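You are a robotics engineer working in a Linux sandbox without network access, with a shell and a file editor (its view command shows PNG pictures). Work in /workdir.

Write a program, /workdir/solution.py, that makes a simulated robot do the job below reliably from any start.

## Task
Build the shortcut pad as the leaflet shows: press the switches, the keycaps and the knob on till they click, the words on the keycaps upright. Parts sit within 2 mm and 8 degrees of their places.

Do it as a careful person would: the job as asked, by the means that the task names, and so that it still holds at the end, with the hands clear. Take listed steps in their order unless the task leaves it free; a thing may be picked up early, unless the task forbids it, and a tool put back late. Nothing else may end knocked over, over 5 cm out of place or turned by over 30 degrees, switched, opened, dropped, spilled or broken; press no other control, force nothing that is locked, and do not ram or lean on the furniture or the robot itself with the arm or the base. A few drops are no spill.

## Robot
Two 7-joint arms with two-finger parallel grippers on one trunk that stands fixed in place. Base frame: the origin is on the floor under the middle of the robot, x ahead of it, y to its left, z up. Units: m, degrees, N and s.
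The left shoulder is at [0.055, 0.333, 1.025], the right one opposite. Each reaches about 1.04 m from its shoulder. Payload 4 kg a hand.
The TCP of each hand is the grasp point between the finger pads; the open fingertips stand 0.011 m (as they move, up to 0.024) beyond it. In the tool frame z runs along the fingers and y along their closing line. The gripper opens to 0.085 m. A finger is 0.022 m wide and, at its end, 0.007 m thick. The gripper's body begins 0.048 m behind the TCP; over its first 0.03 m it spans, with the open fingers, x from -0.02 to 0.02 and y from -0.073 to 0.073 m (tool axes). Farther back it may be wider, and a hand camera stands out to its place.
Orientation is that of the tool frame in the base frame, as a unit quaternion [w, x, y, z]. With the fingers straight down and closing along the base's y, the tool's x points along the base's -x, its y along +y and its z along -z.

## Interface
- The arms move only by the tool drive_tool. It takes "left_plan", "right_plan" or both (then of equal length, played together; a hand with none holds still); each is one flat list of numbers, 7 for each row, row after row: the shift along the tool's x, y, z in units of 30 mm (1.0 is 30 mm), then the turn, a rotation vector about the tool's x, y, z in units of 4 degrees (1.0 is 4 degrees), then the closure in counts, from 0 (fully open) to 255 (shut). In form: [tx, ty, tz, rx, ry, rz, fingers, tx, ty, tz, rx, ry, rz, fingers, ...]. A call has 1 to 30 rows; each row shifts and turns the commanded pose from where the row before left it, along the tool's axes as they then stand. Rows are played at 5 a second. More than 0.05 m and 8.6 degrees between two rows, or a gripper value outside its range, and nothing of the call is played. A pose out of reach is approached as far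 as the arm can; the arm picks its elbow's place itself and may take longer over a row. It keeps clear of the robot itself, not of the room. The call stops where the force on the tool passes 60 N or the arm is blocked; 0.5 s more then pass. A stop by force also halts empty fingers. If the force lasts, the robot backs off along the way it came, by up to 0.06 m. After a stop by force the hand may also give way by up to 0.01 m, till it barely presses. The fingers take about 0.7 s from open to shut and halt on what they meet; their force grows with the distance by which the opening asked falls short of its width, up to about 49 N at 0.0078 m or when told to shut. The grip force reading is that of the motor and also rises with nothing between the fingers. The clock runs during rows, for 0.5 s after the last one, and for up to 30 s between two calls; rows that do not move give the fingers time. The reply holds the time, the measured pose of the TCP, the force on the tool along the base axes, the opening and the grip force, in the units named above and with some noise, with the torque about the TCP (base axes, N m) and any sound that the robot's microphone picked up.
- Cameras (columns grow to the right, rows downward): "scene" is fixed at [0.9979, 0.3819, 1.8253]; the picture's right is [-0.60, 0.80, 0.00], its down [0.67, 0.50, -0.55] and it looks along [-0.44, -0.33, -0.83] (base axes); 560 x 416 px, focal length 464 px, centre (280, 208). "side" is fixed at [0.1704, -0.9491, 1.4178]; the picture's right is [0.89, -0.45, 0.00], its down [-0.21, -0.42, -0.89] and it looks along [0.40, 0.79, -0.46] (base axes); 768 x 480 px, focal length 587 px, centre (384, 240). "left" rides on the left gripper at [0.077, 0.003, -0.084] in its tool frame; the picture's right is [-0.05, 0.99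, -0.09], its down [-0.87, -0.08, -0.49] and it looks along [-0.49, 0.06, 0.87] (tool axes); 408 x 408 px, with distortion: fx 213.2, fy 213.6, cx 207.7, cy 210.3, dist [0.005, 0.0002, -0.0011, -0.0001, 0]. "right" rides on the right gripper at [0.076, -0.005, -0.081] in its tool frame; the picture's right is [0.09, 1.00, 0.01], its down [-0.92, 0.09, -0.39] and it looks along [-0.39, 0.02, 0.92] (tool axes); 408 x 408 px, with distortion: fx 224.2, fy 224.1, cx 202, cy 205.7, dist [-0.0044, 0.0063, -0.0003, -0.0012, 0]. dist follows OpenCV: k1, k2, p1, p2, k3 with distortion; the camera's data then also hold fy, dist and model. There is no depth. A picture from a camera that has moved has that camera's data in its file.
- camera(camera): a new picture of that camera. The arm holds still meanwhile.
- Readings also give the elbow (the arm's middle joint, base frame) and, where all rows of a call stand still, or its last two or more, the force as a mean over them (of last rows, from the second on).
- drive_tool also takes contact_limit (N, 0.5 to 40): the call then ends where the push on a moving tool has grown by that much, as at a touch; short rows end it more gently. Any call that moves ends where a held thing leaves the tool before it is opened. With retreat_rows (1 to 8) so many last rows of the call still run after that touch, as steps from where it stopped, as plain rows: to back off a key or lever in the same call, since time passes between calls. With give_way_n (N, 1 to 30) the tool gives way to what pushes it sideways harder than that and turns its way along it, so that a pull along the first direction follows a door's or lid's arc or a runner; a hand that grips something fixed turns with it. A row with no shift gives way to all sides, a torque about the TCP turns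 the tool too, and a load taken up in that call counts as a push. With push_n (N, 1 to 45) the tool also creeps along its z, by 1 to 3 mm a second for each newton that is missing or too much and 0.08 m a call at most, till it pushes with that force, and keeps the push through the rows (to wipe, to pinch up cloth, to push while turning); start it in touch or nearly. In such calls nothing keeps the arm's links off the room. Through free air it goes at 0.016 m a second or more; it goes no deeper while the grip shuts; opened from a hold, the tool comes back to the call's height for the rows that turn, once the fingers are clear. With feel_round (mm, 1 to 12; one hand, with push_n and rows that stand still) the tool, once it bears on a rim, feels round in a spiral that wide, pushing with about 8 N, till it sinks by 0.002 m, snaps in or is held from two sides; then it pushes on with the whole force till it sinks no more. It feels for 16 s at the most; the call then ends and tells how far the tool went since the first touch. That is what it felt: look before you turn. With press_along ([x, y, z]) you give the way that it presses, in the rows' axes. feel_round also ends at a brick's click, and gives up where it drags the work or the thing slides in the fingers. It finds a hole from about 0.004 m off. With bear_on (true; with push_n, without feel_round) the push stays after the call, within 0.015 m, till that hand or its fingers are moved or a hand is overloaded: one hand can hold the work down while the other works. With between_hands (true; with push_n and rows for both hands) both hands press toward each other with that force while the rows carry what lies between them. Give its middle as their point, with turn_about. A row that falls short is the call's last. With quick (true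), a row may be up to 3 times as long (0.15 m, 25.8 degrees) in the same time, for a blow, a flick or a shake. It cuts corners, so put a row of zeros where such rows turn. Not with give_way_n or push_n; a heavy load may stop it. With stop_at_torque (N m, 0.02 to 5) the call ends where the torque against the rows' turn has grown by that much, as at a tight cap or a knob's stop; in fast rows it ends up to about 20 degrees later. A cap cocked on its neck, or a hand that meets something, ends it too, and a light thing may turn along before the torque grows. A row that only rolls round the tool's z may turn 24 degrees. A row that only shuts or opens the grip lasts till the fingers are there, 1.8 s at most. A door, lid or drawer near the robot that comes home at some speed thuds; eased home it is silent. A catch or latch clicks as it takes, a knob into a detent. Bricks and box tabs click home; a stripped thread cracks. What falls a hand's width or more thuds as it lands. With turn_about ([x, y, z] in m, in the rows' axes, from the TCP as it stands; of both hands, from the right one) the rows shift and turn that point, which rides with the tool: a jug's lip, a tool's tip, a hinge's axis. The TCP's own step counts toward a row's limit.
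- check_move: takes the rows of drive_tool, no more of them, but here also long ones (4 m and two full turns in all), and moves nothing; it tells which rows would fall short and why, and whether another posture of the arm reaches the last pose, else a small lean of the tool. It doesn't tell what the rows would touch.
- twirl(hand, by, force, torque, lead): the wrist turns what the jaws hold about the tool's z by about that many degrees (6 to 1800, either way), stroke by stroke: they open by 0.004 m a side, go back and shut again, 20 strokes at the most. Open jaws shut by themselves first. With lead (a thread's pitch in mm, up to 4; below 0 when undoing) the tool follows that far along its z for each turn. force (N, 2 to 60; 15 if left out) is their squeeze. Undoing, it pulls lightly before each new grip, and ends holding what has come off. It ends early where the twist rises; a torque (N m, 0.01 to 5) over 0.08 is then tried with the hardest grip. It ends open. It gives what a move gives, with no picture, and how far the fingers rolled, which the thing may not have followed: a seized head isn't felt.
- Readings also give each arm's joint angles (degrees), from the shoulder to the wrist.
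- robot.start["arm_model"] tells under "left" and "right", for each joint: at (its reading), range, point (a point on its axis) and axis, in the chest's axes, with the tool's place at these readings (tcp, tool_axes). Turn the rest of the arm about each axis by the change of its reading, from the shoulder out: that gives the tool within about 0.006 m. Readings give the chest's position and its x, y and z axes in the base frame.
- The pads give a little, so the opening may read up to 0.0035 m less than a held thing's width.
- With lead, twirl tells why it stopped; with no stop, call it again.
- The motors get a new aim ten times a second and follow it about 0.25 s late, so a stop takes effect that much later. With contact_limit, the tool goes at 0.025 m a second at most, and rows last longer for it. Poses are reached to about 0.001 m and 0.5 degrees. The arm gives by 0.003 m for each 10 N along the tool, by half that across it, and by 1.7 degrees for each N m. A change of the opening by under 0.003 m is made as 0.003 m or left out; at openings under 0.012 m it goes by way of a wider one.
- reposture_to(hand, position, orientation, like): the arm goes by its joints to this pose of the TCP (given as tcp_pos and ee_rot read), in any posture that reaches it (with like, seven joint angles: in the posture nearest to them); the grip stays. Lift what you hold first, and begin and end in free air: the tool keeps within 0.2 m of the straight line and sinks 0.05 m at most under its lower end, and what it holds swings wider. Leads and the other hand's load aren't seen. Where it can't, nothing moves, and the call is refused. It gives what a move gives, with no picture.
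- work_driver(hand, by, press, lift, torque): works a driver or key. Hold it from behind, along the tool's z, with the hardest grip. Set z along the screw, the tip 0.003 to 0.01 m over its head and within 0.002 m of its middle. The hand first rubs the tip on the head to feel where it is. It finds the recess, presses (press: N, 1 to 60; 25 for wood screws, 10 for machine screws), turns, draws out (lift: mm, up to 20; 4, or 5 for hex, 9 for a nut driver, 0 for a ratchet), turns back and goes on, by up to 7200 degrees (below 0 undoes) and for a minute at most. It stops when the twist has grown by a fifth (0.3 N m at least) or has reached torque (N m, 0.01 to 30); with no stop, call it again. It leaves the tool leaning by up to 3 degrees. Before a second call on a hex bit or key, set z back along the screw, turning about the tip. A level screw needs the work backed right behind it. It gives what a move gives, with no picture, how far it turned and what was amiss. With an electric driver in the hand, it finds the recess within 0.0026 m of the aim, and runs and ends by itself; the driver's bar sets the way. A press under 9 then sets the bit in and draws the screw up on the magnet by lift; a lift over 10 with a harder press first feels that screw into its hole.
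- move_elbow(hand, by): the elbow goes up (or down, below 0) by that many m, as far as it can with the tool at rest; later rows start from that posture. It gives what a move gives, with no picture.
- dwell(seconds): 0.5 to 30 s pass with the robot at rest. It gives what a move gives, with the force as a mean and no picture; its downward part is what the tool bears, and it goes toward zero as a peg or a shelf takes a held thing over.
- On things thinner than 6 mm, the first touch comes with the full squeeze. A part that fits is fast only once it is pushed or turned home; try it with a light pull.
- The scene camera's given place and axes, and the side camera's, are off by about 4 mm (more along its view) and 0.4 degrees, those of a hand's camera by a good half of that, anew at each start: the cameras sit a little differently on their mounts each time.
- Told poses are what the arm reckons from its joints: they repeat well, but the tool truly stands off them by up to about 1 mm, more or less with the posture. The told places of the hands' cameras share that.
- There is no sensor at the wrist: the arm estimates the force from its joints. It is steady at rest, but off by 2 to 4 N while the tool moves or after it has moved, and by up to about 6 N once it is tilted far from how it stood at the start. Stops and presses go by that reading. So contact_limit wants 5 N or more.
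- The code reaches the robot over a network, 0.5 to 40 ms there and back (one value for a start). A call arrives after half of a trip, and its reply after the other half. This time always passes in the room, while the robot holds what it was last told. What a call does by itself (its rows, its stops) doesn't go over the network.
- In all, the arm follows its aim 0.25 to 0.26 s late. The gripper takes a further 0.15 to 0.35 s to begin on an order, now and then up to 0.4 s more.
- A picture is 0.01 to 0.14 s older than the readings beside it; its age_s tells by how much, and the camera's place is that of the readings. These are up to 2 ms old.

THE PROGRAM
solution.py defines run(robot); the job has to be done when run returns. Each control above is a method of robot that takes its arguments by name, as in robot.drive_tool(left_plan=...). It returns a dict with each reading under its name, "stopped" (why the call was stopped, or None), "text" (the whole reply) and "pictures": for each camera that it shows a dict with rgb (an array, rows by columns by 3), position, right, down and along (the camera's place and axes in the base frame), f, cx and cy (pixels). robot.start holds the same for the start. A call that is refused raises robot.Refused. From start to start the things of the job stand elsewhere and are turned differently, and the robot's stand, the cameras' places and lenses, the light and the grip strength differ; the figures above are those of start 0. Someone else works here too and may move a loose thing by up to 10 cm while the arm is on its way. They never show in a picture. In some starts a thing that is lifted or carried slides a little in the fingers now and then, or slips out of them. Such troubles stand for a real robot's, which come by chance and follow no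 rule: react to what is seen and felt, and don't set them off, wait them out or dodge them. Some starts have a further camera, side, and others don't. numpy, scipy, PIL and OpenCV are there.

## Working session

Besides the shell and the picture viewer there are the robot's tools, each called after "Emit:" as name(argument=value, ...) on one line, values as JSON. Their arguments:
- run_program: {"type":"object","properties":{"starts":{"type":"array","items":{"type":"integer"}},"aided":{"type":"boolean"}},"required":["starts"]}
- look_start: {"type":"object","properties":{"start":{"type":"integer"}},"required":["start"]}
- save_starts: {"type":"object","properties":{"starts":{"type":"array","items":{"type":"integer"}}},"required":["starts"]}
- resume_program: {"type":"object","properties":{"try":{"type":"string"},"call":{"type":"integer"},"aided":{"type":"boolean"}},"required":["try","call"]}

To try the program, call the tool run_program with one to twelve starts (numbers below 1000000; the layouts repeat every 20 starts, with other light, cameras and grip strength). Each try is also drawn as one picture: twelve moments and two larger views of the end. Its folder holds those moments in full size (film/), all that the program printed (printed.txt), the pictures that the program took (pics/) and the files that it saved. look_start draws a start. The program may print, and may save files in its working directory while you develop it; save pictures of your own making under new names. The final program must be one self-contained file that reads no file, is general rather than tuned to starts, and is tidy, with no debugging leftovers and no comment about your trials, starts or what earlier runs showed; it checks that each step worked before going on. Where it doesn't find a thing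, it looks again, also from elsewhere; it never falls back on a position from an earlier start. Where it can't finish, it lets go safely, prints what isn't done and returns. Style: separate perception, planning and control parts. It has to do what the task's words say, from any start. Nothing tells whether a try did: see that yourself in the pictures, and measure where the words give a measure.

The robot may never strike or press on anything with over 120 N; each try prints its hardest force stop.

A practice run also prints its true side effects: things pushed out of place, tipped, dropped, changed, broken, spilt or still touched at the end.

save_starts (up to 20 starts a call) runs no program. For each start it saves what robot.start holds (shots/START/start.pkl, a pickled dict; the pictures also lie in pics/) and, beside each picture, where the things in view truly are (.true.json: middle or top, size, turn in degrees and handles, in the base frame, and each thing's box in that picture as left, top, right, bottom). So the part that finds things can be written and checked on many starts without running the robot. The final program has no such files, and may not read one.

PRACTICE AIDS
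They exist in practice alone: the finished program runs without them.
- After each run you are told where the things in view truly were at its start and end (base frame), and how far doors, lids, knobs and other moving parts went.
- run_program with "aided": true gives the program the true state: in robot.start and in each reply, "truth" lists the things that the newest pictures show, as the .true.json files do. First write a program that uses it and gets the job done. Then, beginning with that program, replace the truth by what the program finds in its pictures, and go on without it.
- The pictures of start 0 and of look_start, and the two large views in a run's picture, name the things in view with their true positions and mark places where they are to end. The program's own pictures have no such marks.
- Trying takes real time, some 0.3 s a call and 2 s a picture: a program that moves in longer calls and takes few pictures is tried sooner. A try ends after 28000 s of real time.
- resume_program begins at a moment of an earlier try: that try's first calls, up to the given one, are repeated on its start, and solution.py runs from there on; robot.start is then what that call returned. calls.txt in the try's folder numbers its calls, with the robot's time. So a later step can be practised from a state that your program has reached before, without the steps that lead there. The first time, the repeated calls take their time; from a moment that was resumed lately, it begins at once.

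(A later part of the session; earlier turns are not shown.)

```bash
cd /workdir && ls && cat src/10_base.py src/20_kit.py src/30_view.py
```

```text
build.py
casemed.npy
dbg.py
dev.py
e1.py
e2.py
e3.py
e4.py
e5.py
exp_base.py
expc.py
faces.pkl
fitgeo.py
geo.py
mont.py
old
pics
runs
shots
solution.py
src
start0
t_case.py
t_case2.py
t_case3.py
t_part.py
"""Builds the shortcut pad: six switches, six keycaps and the knob, each pressed on till it clicks."""
import copy
import itertools
from dataclasses import dataclass

import cv2
import numpy as np
from scipy.ndimage import gaussian_filter1d, maximum_filter
from scipy.optimize import least_squares
from scipy.spatial.transform import Rotation

# ------------------------------------------------------------------------------------ geometry

MM = 1e-3
UP = np.array([0.0, 0.0, 1.0])
DOWN = np.diag([-1.0, 1.0, -1.0])


class Trouble(Exception):
    """A step did not work."""


def spin(degrees):
    """Rotation about the vertical."""
    c, s = np.cos(np.radians(degrees)), np.sin(np.radians(degrees))
    return np.array([[c, -s, 0.0], [s, c, 0.0], [0.0, 0.0, 1.0]])


def tool_axes(yaw, pitch=0.0):
    """Fingers down, turned by yaw; pitch tips the hand so that its camera rises."""
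    return spin(yaw) @ Rotation.from_euler("y", pitch, degrees=True).as_matrix() @ DOWN


def fingertip(opening):
    """How far the fingertips stand beyond the TCP."""
    return 0.0246 - 0.0136 * (max(opening, 0.0) / 0.085) ** 2.7


def wrap(angle, period=360.0):
    return (angle + period / 2) % period - period / 2


def heading(vector):
    return float(np.degrees(np.arctan2(vector[1], vector[0])))


def flat(vector):
    """Length of vectors as seen from above."""
    vector = np.asarray(vector)
    return np.hypot(vector[..., 0], vector[..., 1])


def at_height(point, z):
    return np.array([point[0], point[1], z])


def ramp(value, zero, one):
    return np.clip((value - zero) / (one - zero), 0.0, 1.0)


@dataclass
class Pose:
    """An upright frame: its origin and its turn about the vertical, in degrees."""
    pos: np.ndarray
    yaw: float = 0.0

    def world(self, points):
        return np.asarray(points, float) @ spin(self.yaw).T + self.pos

    def local(self, points):
        return (np.asarray(points, float) - self.pos) @ spin(self.yaw)

    def moved(self, x=0.0, y=0.0, z=0.0, yaw=0.0):
        return Pose(self.world([x, y, z]), self.yaw + yaw)

# --------------------------------------------------------------------- the kit and its leaflet

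CASE_SIZE = np.array([175.7, 93.7]) * MM
CASE_HEIGHT = 20 * MM
TRAY_FLOOR = 4.5 * MM

# Places on the case's plate, whose x runs toward the knob and whose y toward the back row.
SOCKETS = [(x * MM, y * MM) for y in (18.4, -18.4) for x in (-59.75, -22.9, 13.95)]
SHAFT = (61 * MM, 0.0)
BARE_PLATE = (40 * MM, 0.0)


@dataclass(frozen=True)
class Shape:
    """Sizes of a part, and the heights of its foot over the plate as it goes on."""
    width: float
    face: float
    height: float
    grip_height: float
    perched: float
    entered: float
    home: float


SWITCH = Shape(*np.array([15.2, 11.7, 16.5, 6.5, 0.0, -3.9, -5.0]) * MM)
KEYCAP = Shape(*np.array([19.8, 11.0, 11.0, 3.0, 12.1, 9.5, 8.0]) * MM)
KNOB = Shape(*np.array([26.5, 17.0, 17.0, 5.0, 12.5, 4.0, 3.0]) * MM)


@dataclass(frozen=True)
class Kind:
    name: str
    shape: Shape
    hue: float = None
    word: str = None


STEPS = [(Kind("switch", SWITCH), place) for place in SOCKETS] + list(zip(
    [Kind("blue keycap", KEYCAP, 215, "COPY"), Kind("green keycap", KEYCAP, 125, "PASTE"),
     Kind("yellow keycap", KEYCAP, 46, "UNDO"), Kind("white keycap", KEYCAP, None, "PLAY"),
     Kind("red keycap", KEYCAP, 356, "MUTE"), Kind("purple keycap", KEYCAP, 278, "SAVE"),
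     Kind("knob", KNOB)], SOCKETS + [SHAFT]))

# ---------------------------------------------------------------------------------- perception

class View:
    """A picture with its camera. For a hand camera, hand is (TCP, tool axes, opening, holding)."""

    def __init__(self, picture, hand=None, mount=np.zeros(6)):
        self.rgb = picture["rgb"].astype(np.float32)
        self.told_axes = np.array([picture["right"], picture["down"], picture["along"]], float).T
        self.told_pos = np.array(picture["position"], float)
        self.hand_axes = hand[1] if hand else DOWN
        self.focal = np.array([picture["f"], picture.get("fy", picture["f"])], float)
        self.centre = np.array([picture["cx"], picture["cy"]], float) - 0.5
        self.dist = np.array(picture.get("dist", np.zeros(5)), float)
        self._mount(mount)
        free = np.zeros(self.rgb.shape[:2], np.uint8)
        free[1:-1, 1:-1] = 1
        if hand:
            for solid in gripper_solids(*hand[2:]):
                corners = self.project(solid @ self.hand_axes.T + hand[0])
                cv2.fillConvexPoly(free, cv2.convexHull(corners.round().astype(np.int32)), 0)
        self.room = cv2.distanceTransform(free, cv2.DIST_L2, 3)

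    def _mount(self, mount):
        self.pos = self.told_pos + self.hand_axes @ mount[:3] * MM
        self.axes = self.told_axes @ Rotation.from_rotvec(mount[3:], degrees=True).as_matrix()

    def remounted(self, mount):
        """The same picture, its camera off its told place by mount (mm, then degrees)."""
        view = copy.copy(self)
        view._mount(mount)
        return view

    def project(self, points):
        p = (np.asarray(points, float) - self.pos) @ self.axes
        depth = np.maximum(p[..., 2], 1e-3)
        x, y = np.clip(p[..., 0] / depth, -3, 3), np.clip(p[..., 1] / depth, -3, 3)
        k1, k2, p1, p2, k3 = self.dist
        r2 = np.minimum(x * x + y * y, 2.5)
        gain = 1 + r2 * (k1 + r2 * (k2 + r2 * k3))
        u = x * gain + 2 * p1 * x * y + p2 * (r2 + 2 * x * x)
        v = y * gain + p1 * (r2 + 2 * y * y) + 2 * p2 * x * y
        return np.stack([u, v], -1) * self.focal + self.centre

    def shows(self, pixels, margin=1):
        """Whether pixels lie that far inside the picture and clear of the gripper."""
        return self.sample(pixels, self.room) > margin

    def sample(self, pixels, image=None):
        image = self.rgb if image is None else image
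        grid = pixels.reshape(len(pixels), -1, 2).astype(np.float32)
        values = cv2.remap(image, grid[..., 0], grid[..., 1], cv2.INTER_CUBIC,
                           borderMode=cv2.BORDER_REPLICATE)
        return values.reshape(pixels.shape[:-1] + image.shape[2:])


class Plan:
    """A level plane of a view as seen from above; columns run along the frame's x, rows along y."""

    def __init__(self, view, frame, size, step):
        self.step = step
        self.x, self.y = grid(size, step)
        self.points = frame.world(np.stack([self.x, self.y, np.zeros_like(self.x)], -1))
        pixels = view.project(self.points)
        self.rgb, self.seen = np.maximum(view.sample(pixels), 0), view.shows(pixels)

    def mean(self, values, kernel, least=0.5):
        """Mean of the seen values under a kernel at every point; what is too little seen fades."""
        kernel = (kernel / kernel.sum()).astype(np.float32)
        total, seen = (cv2.filter2D(v.astype(np.float32), -1, kernel, borderType=cv2.BORDER_CONSTANT)
                       for v in (values * self.seen, self.seen))
        return total / np.maximum(seen, least)

    def peaks(self, score, least, apart):
        """Indices of the highest places of a score, best first."""
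        top = (score == maximum_filter(score, int(apart / self.step) | 1)) & (score > least)
        return sorted(zip(*np.nonzero(top)), key=lambda index: -score[index])


def grid(size, step):
    """Coordinates of an odd number of samples each way, centred on zero."""
    nx, ny = (int(side / step / 2) for side in size)
    return np.meshgrid(np.arange(-nx, nx + 1) * step, np.arange(-ny, ny + 1) * step)


def gripper_solids(opening, holding):
    """Corners of convex solids round the fingers, their links and the palm, in the tool frame."""
    def solid(*sections):
        return np.array([[sign * half, y, z] for half, ys, z in sections
                         for y in ys for sign in (1, -1)])

    pad, tip = opening / 2, fingertip(opening)
    solids = [solid((0.022, (-0.075, 0.075), -0.047), (0.035, (-0.075, 0.075), -0.07))]
    for side in ([1, 1, 1], [1, -1, 1]):
        solids.append(side * solid((0.011, (pad, pad + 0.008), tip),
                                   (0.011, (pad, pad + 0.016), tip - 0.039)))
        solids.append(side * solid((0.016, (pad, pad + 0.025), tip - 0.038),
                                   (0.02, (pad / 2, 0.075), -0.06)))
    if holding:
        solids.append(solid((pad, (-pad, pad), 0.032), (pad, (-pad, pad), 0.012)))
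    return solids


def tints(rgb):
    """Warmth (red over blue) and greenness (green over the mean of the two), as logarithms."""
    red, green, blue = np.moveaxis(np.log(rgb + 10.0), -1, 0)
    return red - blue, green - (red + blue) / 2


def outline(length, width, spacing, inset):
    """Points round a rectangle and the outward normal at each."""
    points, normals = [], []
    for nx, ny in ((1, 0), (-1, 0), (0, 1), (0, -1)):
        half = (width if nx else length) / 2 - inset
        for t in np.linspace(-half, half, int(2 * half / spacing) + 1):
            points.append([nx * length / 2 + t * abs(ny), ny * width / 2 + t * abs(nx), 0.0])
            normals.append([nx, ny, 0.0])
    return np.array(points), np.array(normals)


def seek_edges(view, points, normals, reach, image=None, along=2):
    """The strongest edge within reach pixels across each of some level model edges.

    Gives its pixel, the direction across it and its strength, which is 0 where there is none."""
    pixels = view.project(points)
    tangent = view.project(points + np.cross(normals, UP) * MM) - pixels
    tangent /= np.linalg.norm(tangent, axis=1, keepdims=True) + 1e-9
    across = tangent[:, ::-1] * [1, -1]
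    steps = np.arange(-reach - 2, reach + 2.01, 0.25)
    probes = (pixels[:, None, None] + steps[None, :, None, None] * across[:, None, None]
              + np.arange(-along, along + 1)[None, None, :, None] * tangent[:, None, None])
    profile = view.sample(probes, image).mean(2).reshape(len(points), len(steps), -1)
    slope = 4 * np.linalg.norm(gaussian_filter1d(profile, 2.5, axis=1, order=1), axis=2)
    peak = slope[:, 8:-8].argmax(1) + 8
    before, best, after = (slope[np.arange(len(peak)), peak + k] for k in (-1, 0, 1))
    offset = steps[peak] + 0.125 * (before - after) / np.minimum(before - 2 * best + after, -1e-6)
    real = (best >= before) & (best >= after)
    return pixels + np.where(real, offset, 0)[:, None] * across, across, best * real
```

```bash
cd /workdir && cat src/35_case.py src/40_parts.py src/50_plan.py
```

```text
def bench_tone(plan):
    """Warmth, greenness and brightness of the bench's wood: the warmer part of what is bright."""
    warmth, greenness = tints(plan.rgb)
    level = plan.rgb.mean(2)
    if plan.seen.sum() < 300:
        return None
    wood = plan.seen & (level >= np.percentile(level[plan.seen], 60))
    wood &= warmth >= np.percentile(warmth[wood], 60)
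    return [float(np.median(values[wood])) for values in (warmth, greenness, level)]


def guess_case(view, centre, span):
    """Scored guesses at the case's plate round centre: dark, untinted rectangles on the bench."""
    plan = Plan(view, Pose(centre), span, 2.5 * MM)
    tone = bench_tone(plan)
    if tone is None:
        return []
    cooler = tone[0] - tints(plan.rgb)[0]
    dark = ramp(plan.rgb.mean(2) / tone[2], 0.8, 0.5)
    plate = ramp(cooler, 0.2, 0.35) * ramp(cooler - tone[0], 0.7, 0.45) * (0.4 + 0.6 * dark)
    offsets = np.stack(grid((0.23, 0.23), plan.step), -1)
    yaws, scores = np.arange(-180, 0, 4), []
    for yaw in yaws:
        beyond = (abs(offsets @ spin(yaw)[:2, :2]) - CASE_SIZE / 2).max(-1) / MM
        inside = plan.mean(plate, (beyond < -2) * (0.3 + (beyond > -12)), 0.7)
        scores.append(inside + plan.mean(1 - plate, (beyond > 2) & (beyond < 14), 0.7) - 1)
    score, yaw = np.max(scores, 0), yaws[np.argmax(scores, 0)]
    return [(score[i], Pose(plan.points[i], float(yaw[i]))) for i in plan.peaks(score, 0.25, 0.08)[:3]]


@dataclass
class CaseFit:
    """The plate's pose and scale, the camera's mount, and the share of outline met in each view."""
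    pose: Pose
    scale: float
    mount: np.ndarray
    support: np.ndarray = None

    def vector(self):
        return np.r_[self.pose.pos / MM, self.pose.yaw, 100 * self.scale, self.mount]

    @staticmethod
    def of(vector):
        return CaseFit(Pose(vector[:3] * MM, vector[3]), vector[4] / 100, vector[5:].copy())


class CaseOutline:
    """The plate's outline in one view, sought in a colour mix that is blind to the plate's sheen."""
    MODEL, NORMALS = outline(*CASE_SIZE, 4 * MM, 3 * MM)

    def __init__(self, view, pose):
        red, _, blue = np.median(Plan(view, pose, 0.9 * CASE_SIZE, 3 * MM).rgb, (0, 1)) + 1
        self.view = view
        self.image = view.rgb[..., 0] - view.rgb[..., 2] * np.float32(np.clip(red / blue, 0.7, 1.2))

    def seek(self, fit, reach):
        view = self.view.remounted(fit.mount)
        points, outward = fit.pose.world(self.MODEL * fit.scale), self.NORMALS @ spin(fit.pose.yaw).T
        self.edges, self.across, strength = seek_edges(view, points, outward, reach, self.image)
        against_bench = ((view.pos - points) * outward).sum(1) < 0
        self.sought = against_bench & view.shows(view.project(points), reach + 3)
        self.found = self.sought & (strength > 2.5)

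    def misses(self, fit):
        pixels = self.view.remounted(fit.mount).project(fit.pose.world(self.MODEL * fit.scale))
        return ((pixels - self.edges) * self.across).sum(1)

    def support(self, fit):
        met = self.found & (abs(self.misses(fit)) < 1.0)
        both_ways = (abs(self.NORMALS[met, :2]).sum(0) >= 8).all()
        return both_ways * met.sum() / max(self.sought.sum(), 1)


def fit_case(views, start, shift=50.0, height=0.0, scale=0.0, mount=0.0):
    """Fits the plate's outline to views; the arguments tell how freely each quantity may change."""
    doubt = np.r_[shift, shift, height, shift, scale, [mount] * 3, [mount / 8] * 3]
    free = doubt > 0
    outlines = [CaseOutline(view, start.pose) for view in views]

    def changed(change):
        vector = start.vector()
        vector[free] += change
        return CaseFit.of(vector)

    def residuals(change):
        fit = changed(change)
        return np.concatenate([each.misses(fit)[each.found] for each in outlines]
                              + [0.2 * change / doubt[free]] * 25)

    change = np.zeros(free.sum())
    for reach in (12, 7, 4, 3):
        for each in outlines:
            each.seek(changed(change), reach)
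        change = least_squares(residuals, change, loss="cauchy", f_scale=reach / 6).x
    fit = changed(change)
    fit.support = np.array([each.support(fit) for each in outlines])
    return fit


def keys_to_the_left(views, case):
    """The case's pose, turned so that its sockets lie to the left and its shaft to the right."""
    def busyness(pose):
        spreads = []
        for place in SOCKETS[::3]:
            plans = [Plan(view, pose.moved(*place), (22 * MM, 22 * MM), MM) for view in views]
            spreads.append(np.median([np.log(plan.rgb + 10).std((0, 1)).sum()
                                      for plan in plans if plan.seen.all()] or [0.0]))
        return min(spreads)
    return max((case, Pose(case.pos, wrap(case.yaw + 180))), key=busyness)


def find_case(view, last, **doubts):
    """The case in one view, sought round its last fit; None if it is not there."""
    for _, guess in guess_case(view, last.pose.pos, (0.5, 0.5)):
        fit = fit_case([view], CaseFit(guess, last.scale, last.mount), **doubts)
        if fit.support[0] > 0.85:
            fit.pose.yaw = last.pose.yaw + wrap(fit.pose.yaw - last.pose.yaw, 180)
            return fit
    return None

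def face_outline(shape, spacing):
    """Points round a part's top face and their outward normals."""
    if shape is not KNOB:
        return outline(shape.width, shape.width, spacing, 2.5 * MM)
    angles = np.arange(0, 2 * np.pi, 2 * spacing / shape.width)
    normals = np.stack([np.cos(angles), np.sin(angles), 0 * angles], 1)
    return normals * shape.width / 2, normals


def outline_likeness(plan, shape):
    """How well each point of a plan is ringed by the outline of a top face, and at what yaw."""
    by_y, by_x = np.gradient(cv2.GaussianBlur(np.log(plan.rgb + 20), (0, 0), 0.7 * MM / plan.step),
                             plan.step / MM, axis=(0, 1))
    slopes = np.array([np.linalg.norm(by_x * float(np.cos(angle)) + by_y * float(np.sin(angle)), axis=2)
                       for angle in np.radians(np.arange(0, 180, 10))])
    edges = ramp(slopes - 1.5 * np.roll(slopes, 9, 0), 0.005, 0.06)
    points, normals = face_outline(shape, 2.5 * MM)
    yaws, scores = np.arange(0, 1 if shape is KNOB else 90, 10), []
    for yaw in yaws:
        offsets = np.round(points @ spin(yaw).T / plan.step).astype(int)
        scores.append(sum(np.roll(edges[round((heading(normal) + yaw) / 10) % 18], -offset[1::-1], (0, 1))
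                          for offset, normal in zip(offsets, normals)) / len(points))
    return np.max(scores, 0), yaws[np.argmax(scores, 0)]


def colour_likeness(plan, kind):
    """How much the colours round each point of a plan are those of a part."""
    radius = np.hypot(*grid((0.046, 0.046), plan.step)) / MM
    face, around = radius < 0.42 * kind.shape.width / MM, (radius > 17) & (radius < 22)
    hue, saturation, _ = cv2.split(cv2.cvtColor(plan.rgb + 5, cv2.COLOR_RGB2HSV))
    pale = ramp(saturation, 0.55, 0.3)
    if kind.shape is SWITCH:
        redness, housing = np.log((plan.rgb[..., 0] + 10) / (plan.rgb[..., 1] + 10)), face & (radius > 4.7)
        stem = plan.mean(redness, radius < 2.6) - plan.mean(redness, housing)
        return ramp(stem, 0.1, 0.4) * ramp(plan.mean(pale, housing), 0.2, 0.7)
    if kind.hue is not None:
        alike = ramp(abs(wrap(hue - kind.hue)), 45, 15) * ramp(saturation, 0.15, 0.35)
        stands_out = plan.mean(alike * saturation, face) - plan.mean(alike * saturation, around)
        return plan.mean(alike, face) * ramp(stands_out, 0.02, 0.12)
    untinted = plan.mean(ramp(saturation, 0.4, 0.2), face)
    whiteness = np.log(plan.rgb.min(2) + 10)
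    lighter = plan.mean(whiteness, face) - plan.mean(whiteness, around, 0.1)
    return untinted * (ramp(lighter, -0.8, -0.3) if kind.shape is KNOB else ramp(lighter, 0.0, 0.15))


def spot_parts(view, kind, centre, span, step=MM):
    """Scored poses of top faces of one kind in the level plane round centre, best first."""
    plan = Plan(view, Pose(centre), (span, span), step)
    ringed, yaw = outline_likeness(plan, kind.shape)
    score = ringed * colour_likeness(plan, kind) * plan.seen
    return [(score[i], Pose(plan.points[i], float(yaw[i]))) for i in plan.peaks(score, 0.35, 0.025)]


def fit_face(views, shape, face):
    """Fits a top face's outline to views; a second view gives its height, too."""
    model, normals = face_outline(shape, MM)
    doubt = np.array([5.0, 5.0, 5.0 if len(views) > 1 else 0.01, 10.0, 0.5])

    def pose(change):
        return Pose(face.pos + change[:3] * MM, face.yaw + change[3])

    def rim(change):
        return pose(change).world(model + normals * change[4] * MM)

    def misses(change):
        return [((view.project(rim(change)) - edges) * across).sum(1)[found]
                for view, (edges, across, found) in zip(views, seen)]

    change = np.zeros(5)
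    for reach in (5, 3, 2):
        seen, points, outward = [], rim(change), normals @ spin(pose(change).yaw).T
        for view in views:
            edges, across, strength = seek_edges(view, points, outward, reach, along=1)
            no_wall = ((view.pos - points) * outward).sum(1) < 0.03
            seen.append((edges, across, no_wall & (strength > 3) & view.shows(edges, 2)))
        change = least_squares(lambda c: np.concatenate(misses(c) + [0.2 * c / doubt]), change,
                               loss="cauchy", f_scale=reach / 5).x
    return pose(change), change[4]


def word_picture(word, plan):
    """A word as it is printed across a keycap, drawn on a plan's grid."""
    letters = []
    for letter in word:
        canvas = cv2.putText(np.zeros((140, 140), np.uint8), letter, (20, 115),
                             cv2.FONT_HERSHEY_SIMPLEX, 4, 255, 18)
        left, top, width, height = cv2.boundingRect(canvas)
        gap = 0 if letter in "AVYT" else 6
        letters.append(cv2.resize(canvas[top:top + height, left - gap:left + width + gap], (width + 2 * gap, 100)))
    strip = np.hstack(letters).astype(np.float32)
    columns = (plan.x / (14.5 * MM) + 0.5) * strip.shape[1]
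    rows = (0.5 - plan.y / (14.5 * MM / len(word))) * strip.shape[0]
    drawn = cv2.remap(strip, columns.astype(np.float32), rows.astype(np.float32), cv2.INTER_LINEAR)
    return cv2.GaussianBlur(drawn, (0, 0), 0.35 * MM / plan.step)


def word_matches(view, kind, face):
    """How well a keycap's word matches at each of the four quarter turns from the face's yaw."""
    def strokes(image):
        return image - cv2.GaussianBlur(image, (0, 0), 5)

    plan = Plan(view, face, (17.6 * MM, 17.6 * MM), 0.2 * MM)
    ink = strokes(plan.rgb.mean(2)) * (-1 if kind.word in ("UNDO", "PLAY") else 1)
    word = strokes(word_picture(kind.word, plan))[32:-32, 5:-5]
    return np.array([cv2.matchTemplate(np.rot90(ink, turns).copy(), word, cv2.TM_CCOEFF_NORMED).max()
                     for turns in range(4)])

# ------------------------------------------------------------------------------------ planning

WRIST_LENGTH = 0.3095
FULL_STRETCH = 0.729
CAMERA_OFFSET = 0.078
WRIST_TURNS = (15, 315)


class Reach:
    """Where one arm can take its hand, and how far its wrist turns."""

    def __init__(self, side):
        self.sense = 1 if side == "left" else -1
        self.shoulder = np.array([0.06, 0.33 * self.sense, 1.025])

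    def spare(self, pos, yaw=0.0, pitch=0.0):
        """How much farther the arm could stretch with its TCP at pos."""
        wrist = pos - WRIST_LENGTH * tool_axes(yaw, pitch)[:, 2]
        return FULL_STRETCH - np.linalg.norm(wrist - self.shoulder, axis=-1)

    def nearest(self, pos):
        """The place within reach that is nearest to pos at its height."""
        while self.spare(pos) < 0:
            pos = pos + 0.003 * (at_height(self.shoulder, pos[2]) - pos)
        return pos

    def turn(self, pos, yaw):
        """The wrist's turn: 0 with the camera toward the shoulder, growing away from its stop."""
        return self.sense * (yaw - heading(pos - self.shoulder)) % 360

    def yaw(self, pos, turn):
        return heading(pos - self.shoulder) + self.sense * turn

    def allows(self, pos, yaw):
        return WRIST_TURNS[0] <= self.turn(pos, yaw) <= WRIST_TURNS[1]

    def unwound(self, pos, yaw):
        """The yaw as the wrist has to take it, kept within the wrist's stops."""
        return self.yaw(pos, np.clip(self.turn(pos, yaw), WRIST_TURNS[0] - 8, WRIST_TURNS[1] + 8))

    def lookout(self, target, z, yaw):
        """TCP and yaw that put the camera over target, as nearly as the arm can."""
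        pos = self.nearest(at_height(target, z) + spin(yaw) @ [CAMERA_OFFSET, 0, 0])
        return pos, self.unwound(pos, yaw)
```

```bash
cd /workdir && cat src/60_arm.py src/70_job.py dbg.py e5.py dev.py build.py mont.py
```

```text
# ------------------------------------------------------------------------------------- control

class Arm:
    """One arm: it moves, presses, grips and takes pictures, and checks what it did."""

    def __init__(self, robot, side):
        self.robot, self.side, self.reply = robot, side, robot.start
        self.reach = Reach(side)
        self.counts, self.held_width, self.snaps = 0, None, 0
        self.mount, self.level, self.calibrated = np.zeros(6), 0.0, False
        self.yaw = self.reach.yaw(self.pos, 180 - self.reply[side + "_joint angles"][6])
        self.resync()

    @property
    def pos(self):
        """The TCP, less the height by which this arm's readings differ from the other's."""
        return np.array(self.reply[self.side + "_tcp_pos"], float) - self.level * UP

    @property
    def axes(self):
        w, x, y, z = self.reply[self.side + "_ee_rot"]
        return Rotation.from_quat([x, y, z, w]).as_matrix()

    @property
    def opening(self):
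        return self.reply[self.side + "_opening"]

    def resync(self):
        """Takes the measured pose as the commanded one, as the robot does after a stop."""
        self.aim, self.aim_axes = self.pos, self.axes
        self.yaw += wrap(heading(self.axes[:, 1]) - 90 - self.yaw)
        self.pitch = float(np.degrees(np.arcsin(self.axes[2, 0])))

    def drive(self, rows, **options):
        """Plays rows; False if they were cut short."""
        for first in range(0, len(rows), 30):
            plan = [float(value) for row in rows[first:first + 30] for value in (*row, self.counts)]
            self.reply = self.robot.drive_tool(**{self.side + "_plan": plan}, **options)
            self.listen(self.reply)
            short = bool(self.reply["stopped"]) or "out of reach" in self.reply["text"]
            if short or "push_n" in options:
                self.resync()
            if self.held_width and ("left the tool" in str(self.reply["stopped"])
                                    or self.opening < self.held_width / 2):
                self.held_width = None
                raise Trouble("the part slipped out of the fingers")
            if short:
                return False
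        return True

    def listen(self, reply):
        self.snaps += sum(line.startswith("heard") and ("snap" in line or "click" in line)
                          for line in reply["text"].splitlines())

    def move(self, pos, yaw=None, pitch=0.0, step=0.025, rest=1, **options):
        yaw = self.yaw if yaw is None else yaw
        turn = np.hypot(yaw - self.yaw, pitch - self.pitch)
        count = int(np.ceil(max(1, np.linalg.norm(pos - self.aim) / step, turn / 7)))
        rows = []
        for angles in np.linspace((self.yaw, self.pitch), (yaw, pitch), count + 1)[1:]:
            twist = Rotation.from_matrix(self.aim_axes.T @ tool_axes(*angles)).as_rotvec(degrees=True)
            twist *= min(1.0, 8.5 / (np.linalg.norm(twist) + 1e-9))
            rows.append([*(self.aim_axes.T @ (pos - self.aim) / count / 0.03), *(twist / 4)])
            self.aim_axes = self.aim_axes @ Rotation.from_rotvec(twist, degrees=True).as_matrix()
        self.aim, self.yaw, self.pitch = np.array(pos, float), yaw, pitch
        return self.drive(rows + [[0] * 6] * rest, **options)

    def go(self, pos, yaw=None, pitch=0.0, **options):
        """A move through free air, with its arrival checked."""
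        yaw = self.yaw if yaw is None else yaw
        for _ in range(3):
            if not self.move(pos, yaw, pitch, **options) and self.reply["stopped"]:
                break
            twist = Rotation.from_matrix(self.axes.T @ tool_axes(yaw, pitch)).magnitude()
            if np.linalg.norm(self.pos - pos) < 2.5 * MM and np.degrees(twist) < 1.2:
                return
            self.drive([[0] * 6] * 2)
            self.resync()
        raise Trouble(f"the {self.side} hand did not get to {np.round(pos, 3)}")

    def settle(self, pos, within):
        """Takes out what the last move left of its sideways error."""
        for _ in range(8):
            error = (pos - self.pos) * [1, 1, 0]
            if flat(error) < within:
                return
            self.move(self.aim + 0.7 * error, pitch=self.pitch)

    def press(self, force, rows=5, **options):
        """Pushes along the fingers with a force."""
        self.drive([[0] * 6] * rows, push_n=force, **options)

    def open_to(self, opening):
        self.held_width = None
        counts = int(np.clip(round(255 * (1 - opening / 0.085)), 0, 255))
        if counts != self.counts:
            self.counts = counts
            self.drive([[0] * 6])

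    def view(self, picture):
        picture = dict(picture, position=np.array(picture["position"]) - self.level * UP)
        return View(picture, (self.pos, self.axes, self.opening, bool(self.held_width)), self.mount)

    def look(self):
        reply = self.robot.camera(camera=self.side)
        self.listen(reply)
        return self.view(reply["pictures"][self.side])

BENCH_BELOW_CHEST = 0.16
TOUCH = 7


class Builder:
    """Does the leaflet's steps with one arm at a time, while the other waits aside."""

    def __init__(self, robot):
        self.robot = robot
        self.arms = [Arm(robot, "left"), Arm(robot, "right")]
        self.arm = None
        self.case, self.scale, self.middle = None, 1.0, None

    # Getting about

    @property
    def bench(self):
        return self.case.pos[2] - CASE_HEIGHT

    @property
    def cruise(self):
        """The TCP's height at which a held part clears the case, the parts and the trays."""
        return self.case.pos[2] + 0.06

    def rise(self, z):
        arm = self.arm
        if arm.pos[2] < z - 3 * MM:
            arm.go(arm.reach.nearest(at_height(arm.pos, z)))

    def travel(self, pos, yaw, pitch=0.0):
        """Goes up, across and down to pos."""
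        arm = self.arm
        self.rise(self.cruise)
        if pos[2] < self.cruise - MM:
            arm.go(at_height(pos, self.cruise), yaw, pitch)
        arm.go(pos, yaw, pitch, rest=2)

    def porch(self, arm):
        """A high place between the robot and the bench, by which an arm comes and goes."""
        own_side = arm.reach.shoulder[1]
        return np.array([0.36, np.clip(self.middle[1], own_side - 0.4, own_side + 0.4), 1.16])

    def park(self, arm):
        rest = np.array([0.33, 0.42 * arm.reach.sense, 1.2])
        if arm is self.arm:
            self.rise(self.cruise)
            self.rise(self.cruise + 0.04)
            arm.go(self.porch(arm), arm.reach.yaw(self.porch(arm), 180), step=0.045, rest=0)
            self.arm = None
        else:
            arm.go(np.array([rest[0], arm.pos[1], rest[2]]), rest=0)
        arm.go(rest, arm.reach.yaw(rest, 180), step=0.045)

    def use(self, arm):
        if arm is not self.arm:
            if self.arm:
                self.park(self.arm)
            self.arm = arm
            arm.go(self.porch(arm), arm.reach.yaw(self.porch(arm), 180), step=0.045)

    def look_at(self, target, above, yaw):
        """A picture from over target, with the TCP that far above the case's plate."""
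        self.travel(*self.arm.reach.lookout(target, self.case.pos[2] + above, yaw))
        return self.arm.look()

    # The case

    def last_fit(self):
        return CaseFit(self.case, self.scale, self.arm.mount)

    def discover_case(self):
        """Finds the case from the hands' first pictures, or else from new ones along the bench."""
        ahead = np.array([0.6, 0.0, self.robot.start["chest position"][2] - BENCH_BELOW_CHEST + CASE_HEIGHT])
        views = [arm.view(self.robot.start["pictures"][arm.side]) for arm in self.arms]
        for arm in self.arms:
            self.park(arm)
            arm.open_to(0.0)
        for y in (None, 0.0, 0.2, -0.2):
            if y is not None:
                self.case = Pose(ahead + [0, y, 0])
                self.middle = self.case.pos
                self.use(self.arms[y < 0])
                self.arm.go(self.porch(self.arm), self.arm.reach.unwound(self.porch(self.arm), 0.0))
                views = [self.arm.look()]
            guesses = [guess for view in views for guess in guess_case(view, ahead, (0.6, 1.0))]
            for _, guess in sorted(guesses, key=lambda guess: -guess[0])[:2]:
                self.case, self.middle = guess, guess.pos
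                self.use(max(self.arms, key=lambda arm: arm.reach.spare(guess.pos)))
                view = self.look_at(guess.pos + [0.05, 0, 0], 0.17, 180)
                fit = find_case(view, self.last_fit(), span=0.45, height=30.0)
                if fit:
                    self.case = fit.pose
                    return
        raise Trouble("the case is not to be seen")

    def measure_case(self, height=0.0):
        """Measures the case from close above it, and looks about from higher up if it has moved."""
        for dx, dy in ((0.05, 0), (0.15, 0), (-0.03, 0), (0.08, 0.08), (0.08, -0.08)):
            view = self.look_at(self.case.world([0, 0.028, 0]), 0.065, self.case.yaw - 90)
            fit = fit_case([view], self.last_fit(), height=height)
            if fit.support[0] > 0.7:
                self.case = fit.pose
                return view
            view = self.look_at(self.case.pos + [dx, dy, 0], 0.17, 180)
            fit = find_case(view, self.last_fit(), span=0.5, height=height)
            if fit:
                self.case = fit.pose
        raise Trouble("the case is not to be seen")

    def touch_plate(self):
        """The plate's height as the shut fingers feel it; None if they cannot reach it."""
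        arm, spot = self.arm, self.case.world([*BARE_PLATE, fingertip(0)])
        if arm.reach.spare(at_height(spot, self.cruise)) < 0:
            return None
        self.travel(at_height(spot, self.cruise), arm.reach.unwound(spot, self.case.yaw - 90))
        arm.move(spot + 6 * MM * UP, contact_limit=TOUCH)
        arm.press(TOUCH)
        if abs(arm.pos[2] - spot[2]) > 9 * MM:
            raise Trouble("the case's plate was not felt where it was seen")
        return arm.pos[2] - fingertip(0)

    def calibrate(self):
        """Finds how the hand's camera sits, from views all round the case and a touch on it."""
        arm = self.arm
        first = not any(other.calibrated for other in self.arms)
        arm.open_to(0.0)
        views = [self.measure_case(height=10.0 * first)]
        for x, y, above, turn in ((0.03, 0.01, 0.06, 0), (0.0, -0.028, 0.06, 90),
                                  (-0.03, 0.01, 0.06, 180), (-0.04, 0.03, 0.11, -90)):
            views.append(self.look_at(self.case.world([x, y, 0]), above, self.case.yaw + turn))
        felt = self.touch_plate()
        views.append(self.look_at(self.case.world([0.04, 0.02, 0]), 0.06, self.case.yaw - 90))
        if felt is not None and first:
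            self.case = Pose(at_height(self.case.pos, felt), self.case.yaw)
        level = 0.0 if felt is None else felt - self.case.pos[2]
        start = CaseFit(self.case.moved(z=level), self.scale, arm.mount)
        fit = fit_case(views, start, shift=20.0 if first else 1.0, scale=0.3 * first, mount=3.0)
        if min(fit.support[[0, -1]]) < 0.6:
            raise Trouble("the views of the case do not agree")
        arm.mount, arm.level, arm.calibrated = fit.mount, level, True
        self.case, self.scale = fit.pose.moved(z=-level), fit.scale
        if first:
            self.case = keys_to_the_left([view.remounted(fit.mount) for view in views], self.case)


import pickle,os,traceback,time
_N=[0]
def save(arm,reply,tag,**k):
    pic=dict(reply['pictures'][arm.side]); pic['position']=np.array(pic['position'])-arm.level*UP
    pic['rgb']=cv2.imencode('.png',pic['rgb'])[1]
    pickle.dump(dict(tag=tag,pic=pic,axes=arm.axes,mount=arm.mount.copy(),pos=arm.pos,side=arm.side,opening=arm.opening,holding=bool(arm.held_width),truth=reply.get('truth'),case=None if B[0].case is None else (B[0].case.pos,B[0].case.yaw),**k),open('shot%03d.pkl'%_N[0],'wb')); _N[0]+=1
B=[None]; TAG={}
def _look(self):
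    import sys
    reply=self.robot.camera(camera=self.side); self.listen(reply)
    f=sys._getframe(1); f=f.f_back if f.f_code.co_name=='look_at' else f
    save(self,reply,f.f_code.co_name,**TAG)
    return self.view(reply['pictures'][self.side])
Arm.look=_look
_d=Arm.drive
def _drive(self,rows,**o):
    try: return _d(self,rows,**o)
    finally:
        base=('time','left_','right_','chest','head pan','left joints','right joints','stops so')
        l=[l[:200] for l in self.reply['text'].split('\n') if not l.startswith(base)]
        if l: print('     >> t%.0f'%self.reply['time'],l)
        j=self.reply[self.side+'_joint angles']
        if abs(j[6])>172 or self.reply[self.side+'_elbow'][2]<1.12: print('     !! joints',j,self.reply[self.side+'_elbow'])
Arm.drive=_drive
_i=Builder.__init__
def _init(self,robot): B[0]=self; _i(self,robot)
Builder.__init__=_init
_f=fit_case
def fit_case(views,start,**k):
    f=_f(views,start,**k)
    if len(views)>1 or f.support[0]<0.9: print('  fit_case #%d'%(_N[0]-1),np.round(f.vector(),2).tolist(),f.support.round(2))
    return f
_t=Trouble.__init__
def _ti(self,*a): print('  TROUBLE #%d'%(_N[0]-1),*a); _t(self,*a)
Trouble.__init__=_ti
def run(robot):
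    try: main(robot)
    except Exception: print(traceback.format_exc())
    print('\n'*3000)
def main(robot):
    b=Builder(robot); b.discover_case(); print(b.case,b.arm.side)
    order=sorted(b.arms,key=lambda a:a is not b.arm)
    T=[t for t in robot.start['truth'] if t['name'].endswith(('keycap','switch','knob'))]
    for arm in order:
        b.use(arm)
        for _ in range(2):
            try: b.calibrate(); break
            except Trouble: pass
        print(arm.side,'level',arm.level)
        s=arm.reach.sense
        for dx,dy in ((0.05,0.07),(0.10,0.15),(0.01,0.15)):
            TAG.update(what='survey',name=None); b.look_at(b.middle+[dx,s*dy,0],0.17,180)
        P=[t for t in T if (t['name']=='key switch')==(s<0)]
        if s<0: P=sorted(P,key=lambda t:t['centre'][1])[3:5]
        for t in P:
            p=np.array(t['centre']); arm.open_to(t['size'][0]+0.006)
            TAG.update(what='nadir',name=t['name'],part=t); b.look_at(p,0.05,heading(b.middle-[0.2,0,0]-p))
            y=heading(p-b.middle); y+=wrap(t['yaw']-y,90); q=at_height(p,t['foot_top_z'][1]+0.032)
            if arm.reach.spare(at_height(p,b.cruise))>0:
                b.travel(q,arm.reach.unwound(p,y)); TAG.update(what='over'); arm.look()
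        TAG.clear()
    b.park(b.arm)
import glob,pickle,sys,json,time
exec(compile('\n'.join(open(p).read() for p in sorted(glob.glob('/workdir/src/*.py'))),'/workdir/solution.py','exec'))
from mont import mont
def V(s,mount=None): return View(s['pic'],(s['pos'],s['axes'],s['opening'],s.get('holding',False)),s['mount'] if mount is None else mount)
def bgr(im,g=0.8): return (255*(np.clip(im,0,255)/255)**g).astype(np.uint8)[...,::-1].copy()
def startviews(i):
    s=pickle.load(open(f'/workdir/shots/{i}/start.pkl','rb')); out={}; T={}
    for c,p in s['pictures'].items():
        hand=None
        if c in('left','right'):
            w,x,y,z=s[c+'_ee_rot']; hand=(np.array(s[c+'_tcp_pos']),Rotation.from_quat([x,y,z,w]).as_matrix(),s[c+'_opening'],False)
        out[c]=View(p,hand)
        for t in json.load(open(f'/workdir/shots/{i}/pics/000_{c}.true.json'))['things']:
            if 'centre' in t: T[(t['name'],tuple(t['centre']))]=t
    return out,list(T.values())
def masked(v):
    im=bgr(v.rgb,0.6); im[(v.room>0)&(v.room<1.2)]=(0,255,255); return im
def load(run):
    out=[]
    for f in sorted(glob.glob(f'/workdir/runs/{run}/shot[0-9]*.pkl')):
        s=pickle.load(open(f,'rb')); s['pic']['rgb']=cv2.imdecode(s['pic']['rgb'],1); s['file']=f; out.append(s)
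    return out
import sys,glob
parts=sorted(glob.glob('src/*.py'))
s='\n'.join(open(p).read() for p in parts+sys.argv[1:])
open('solution.py','w').write(s.rstrip('\n')+'\n')
import sys,cv2,numpy as np
# usage: mont.py out cols scale files...
def mont(ims,cols,scale=1,out=None):
    ims=[cv2.imread(i) if isinstance(i,str) else i for i in ims]
    ims=[i if i.ndim==3 else cv2.cvtColor(i,cv2.COLOR_GRAY2BGR) for i in ims]
    ims=[cv2.resize(i,None,fx=scale,fy=scale,interpolation=cv2.INTER_CUBIC if scale>1 else cv2.INTER_AREA) for i in ims]
    H=max(i.shape[0] for i in ims);W=max(i.shape[1] for i in ims)
    rows=(len(ims)+cols-1)//cols
    M=np.zeros((rows*H,cols*W,3),np.uint8)
    for k,i in enumerate(ims): M[k//cols*H:k//cols*H+i.shape[0],k%cols*W:k%cols*W+i.shape[1]]=i
    if out: cv2.imwrite(out,M)
    return M
if __name__=='__main__': mont(sys.argv[4:],int(sys.argv[2]),float(sys.argv[3]),sys.argv[1])
```

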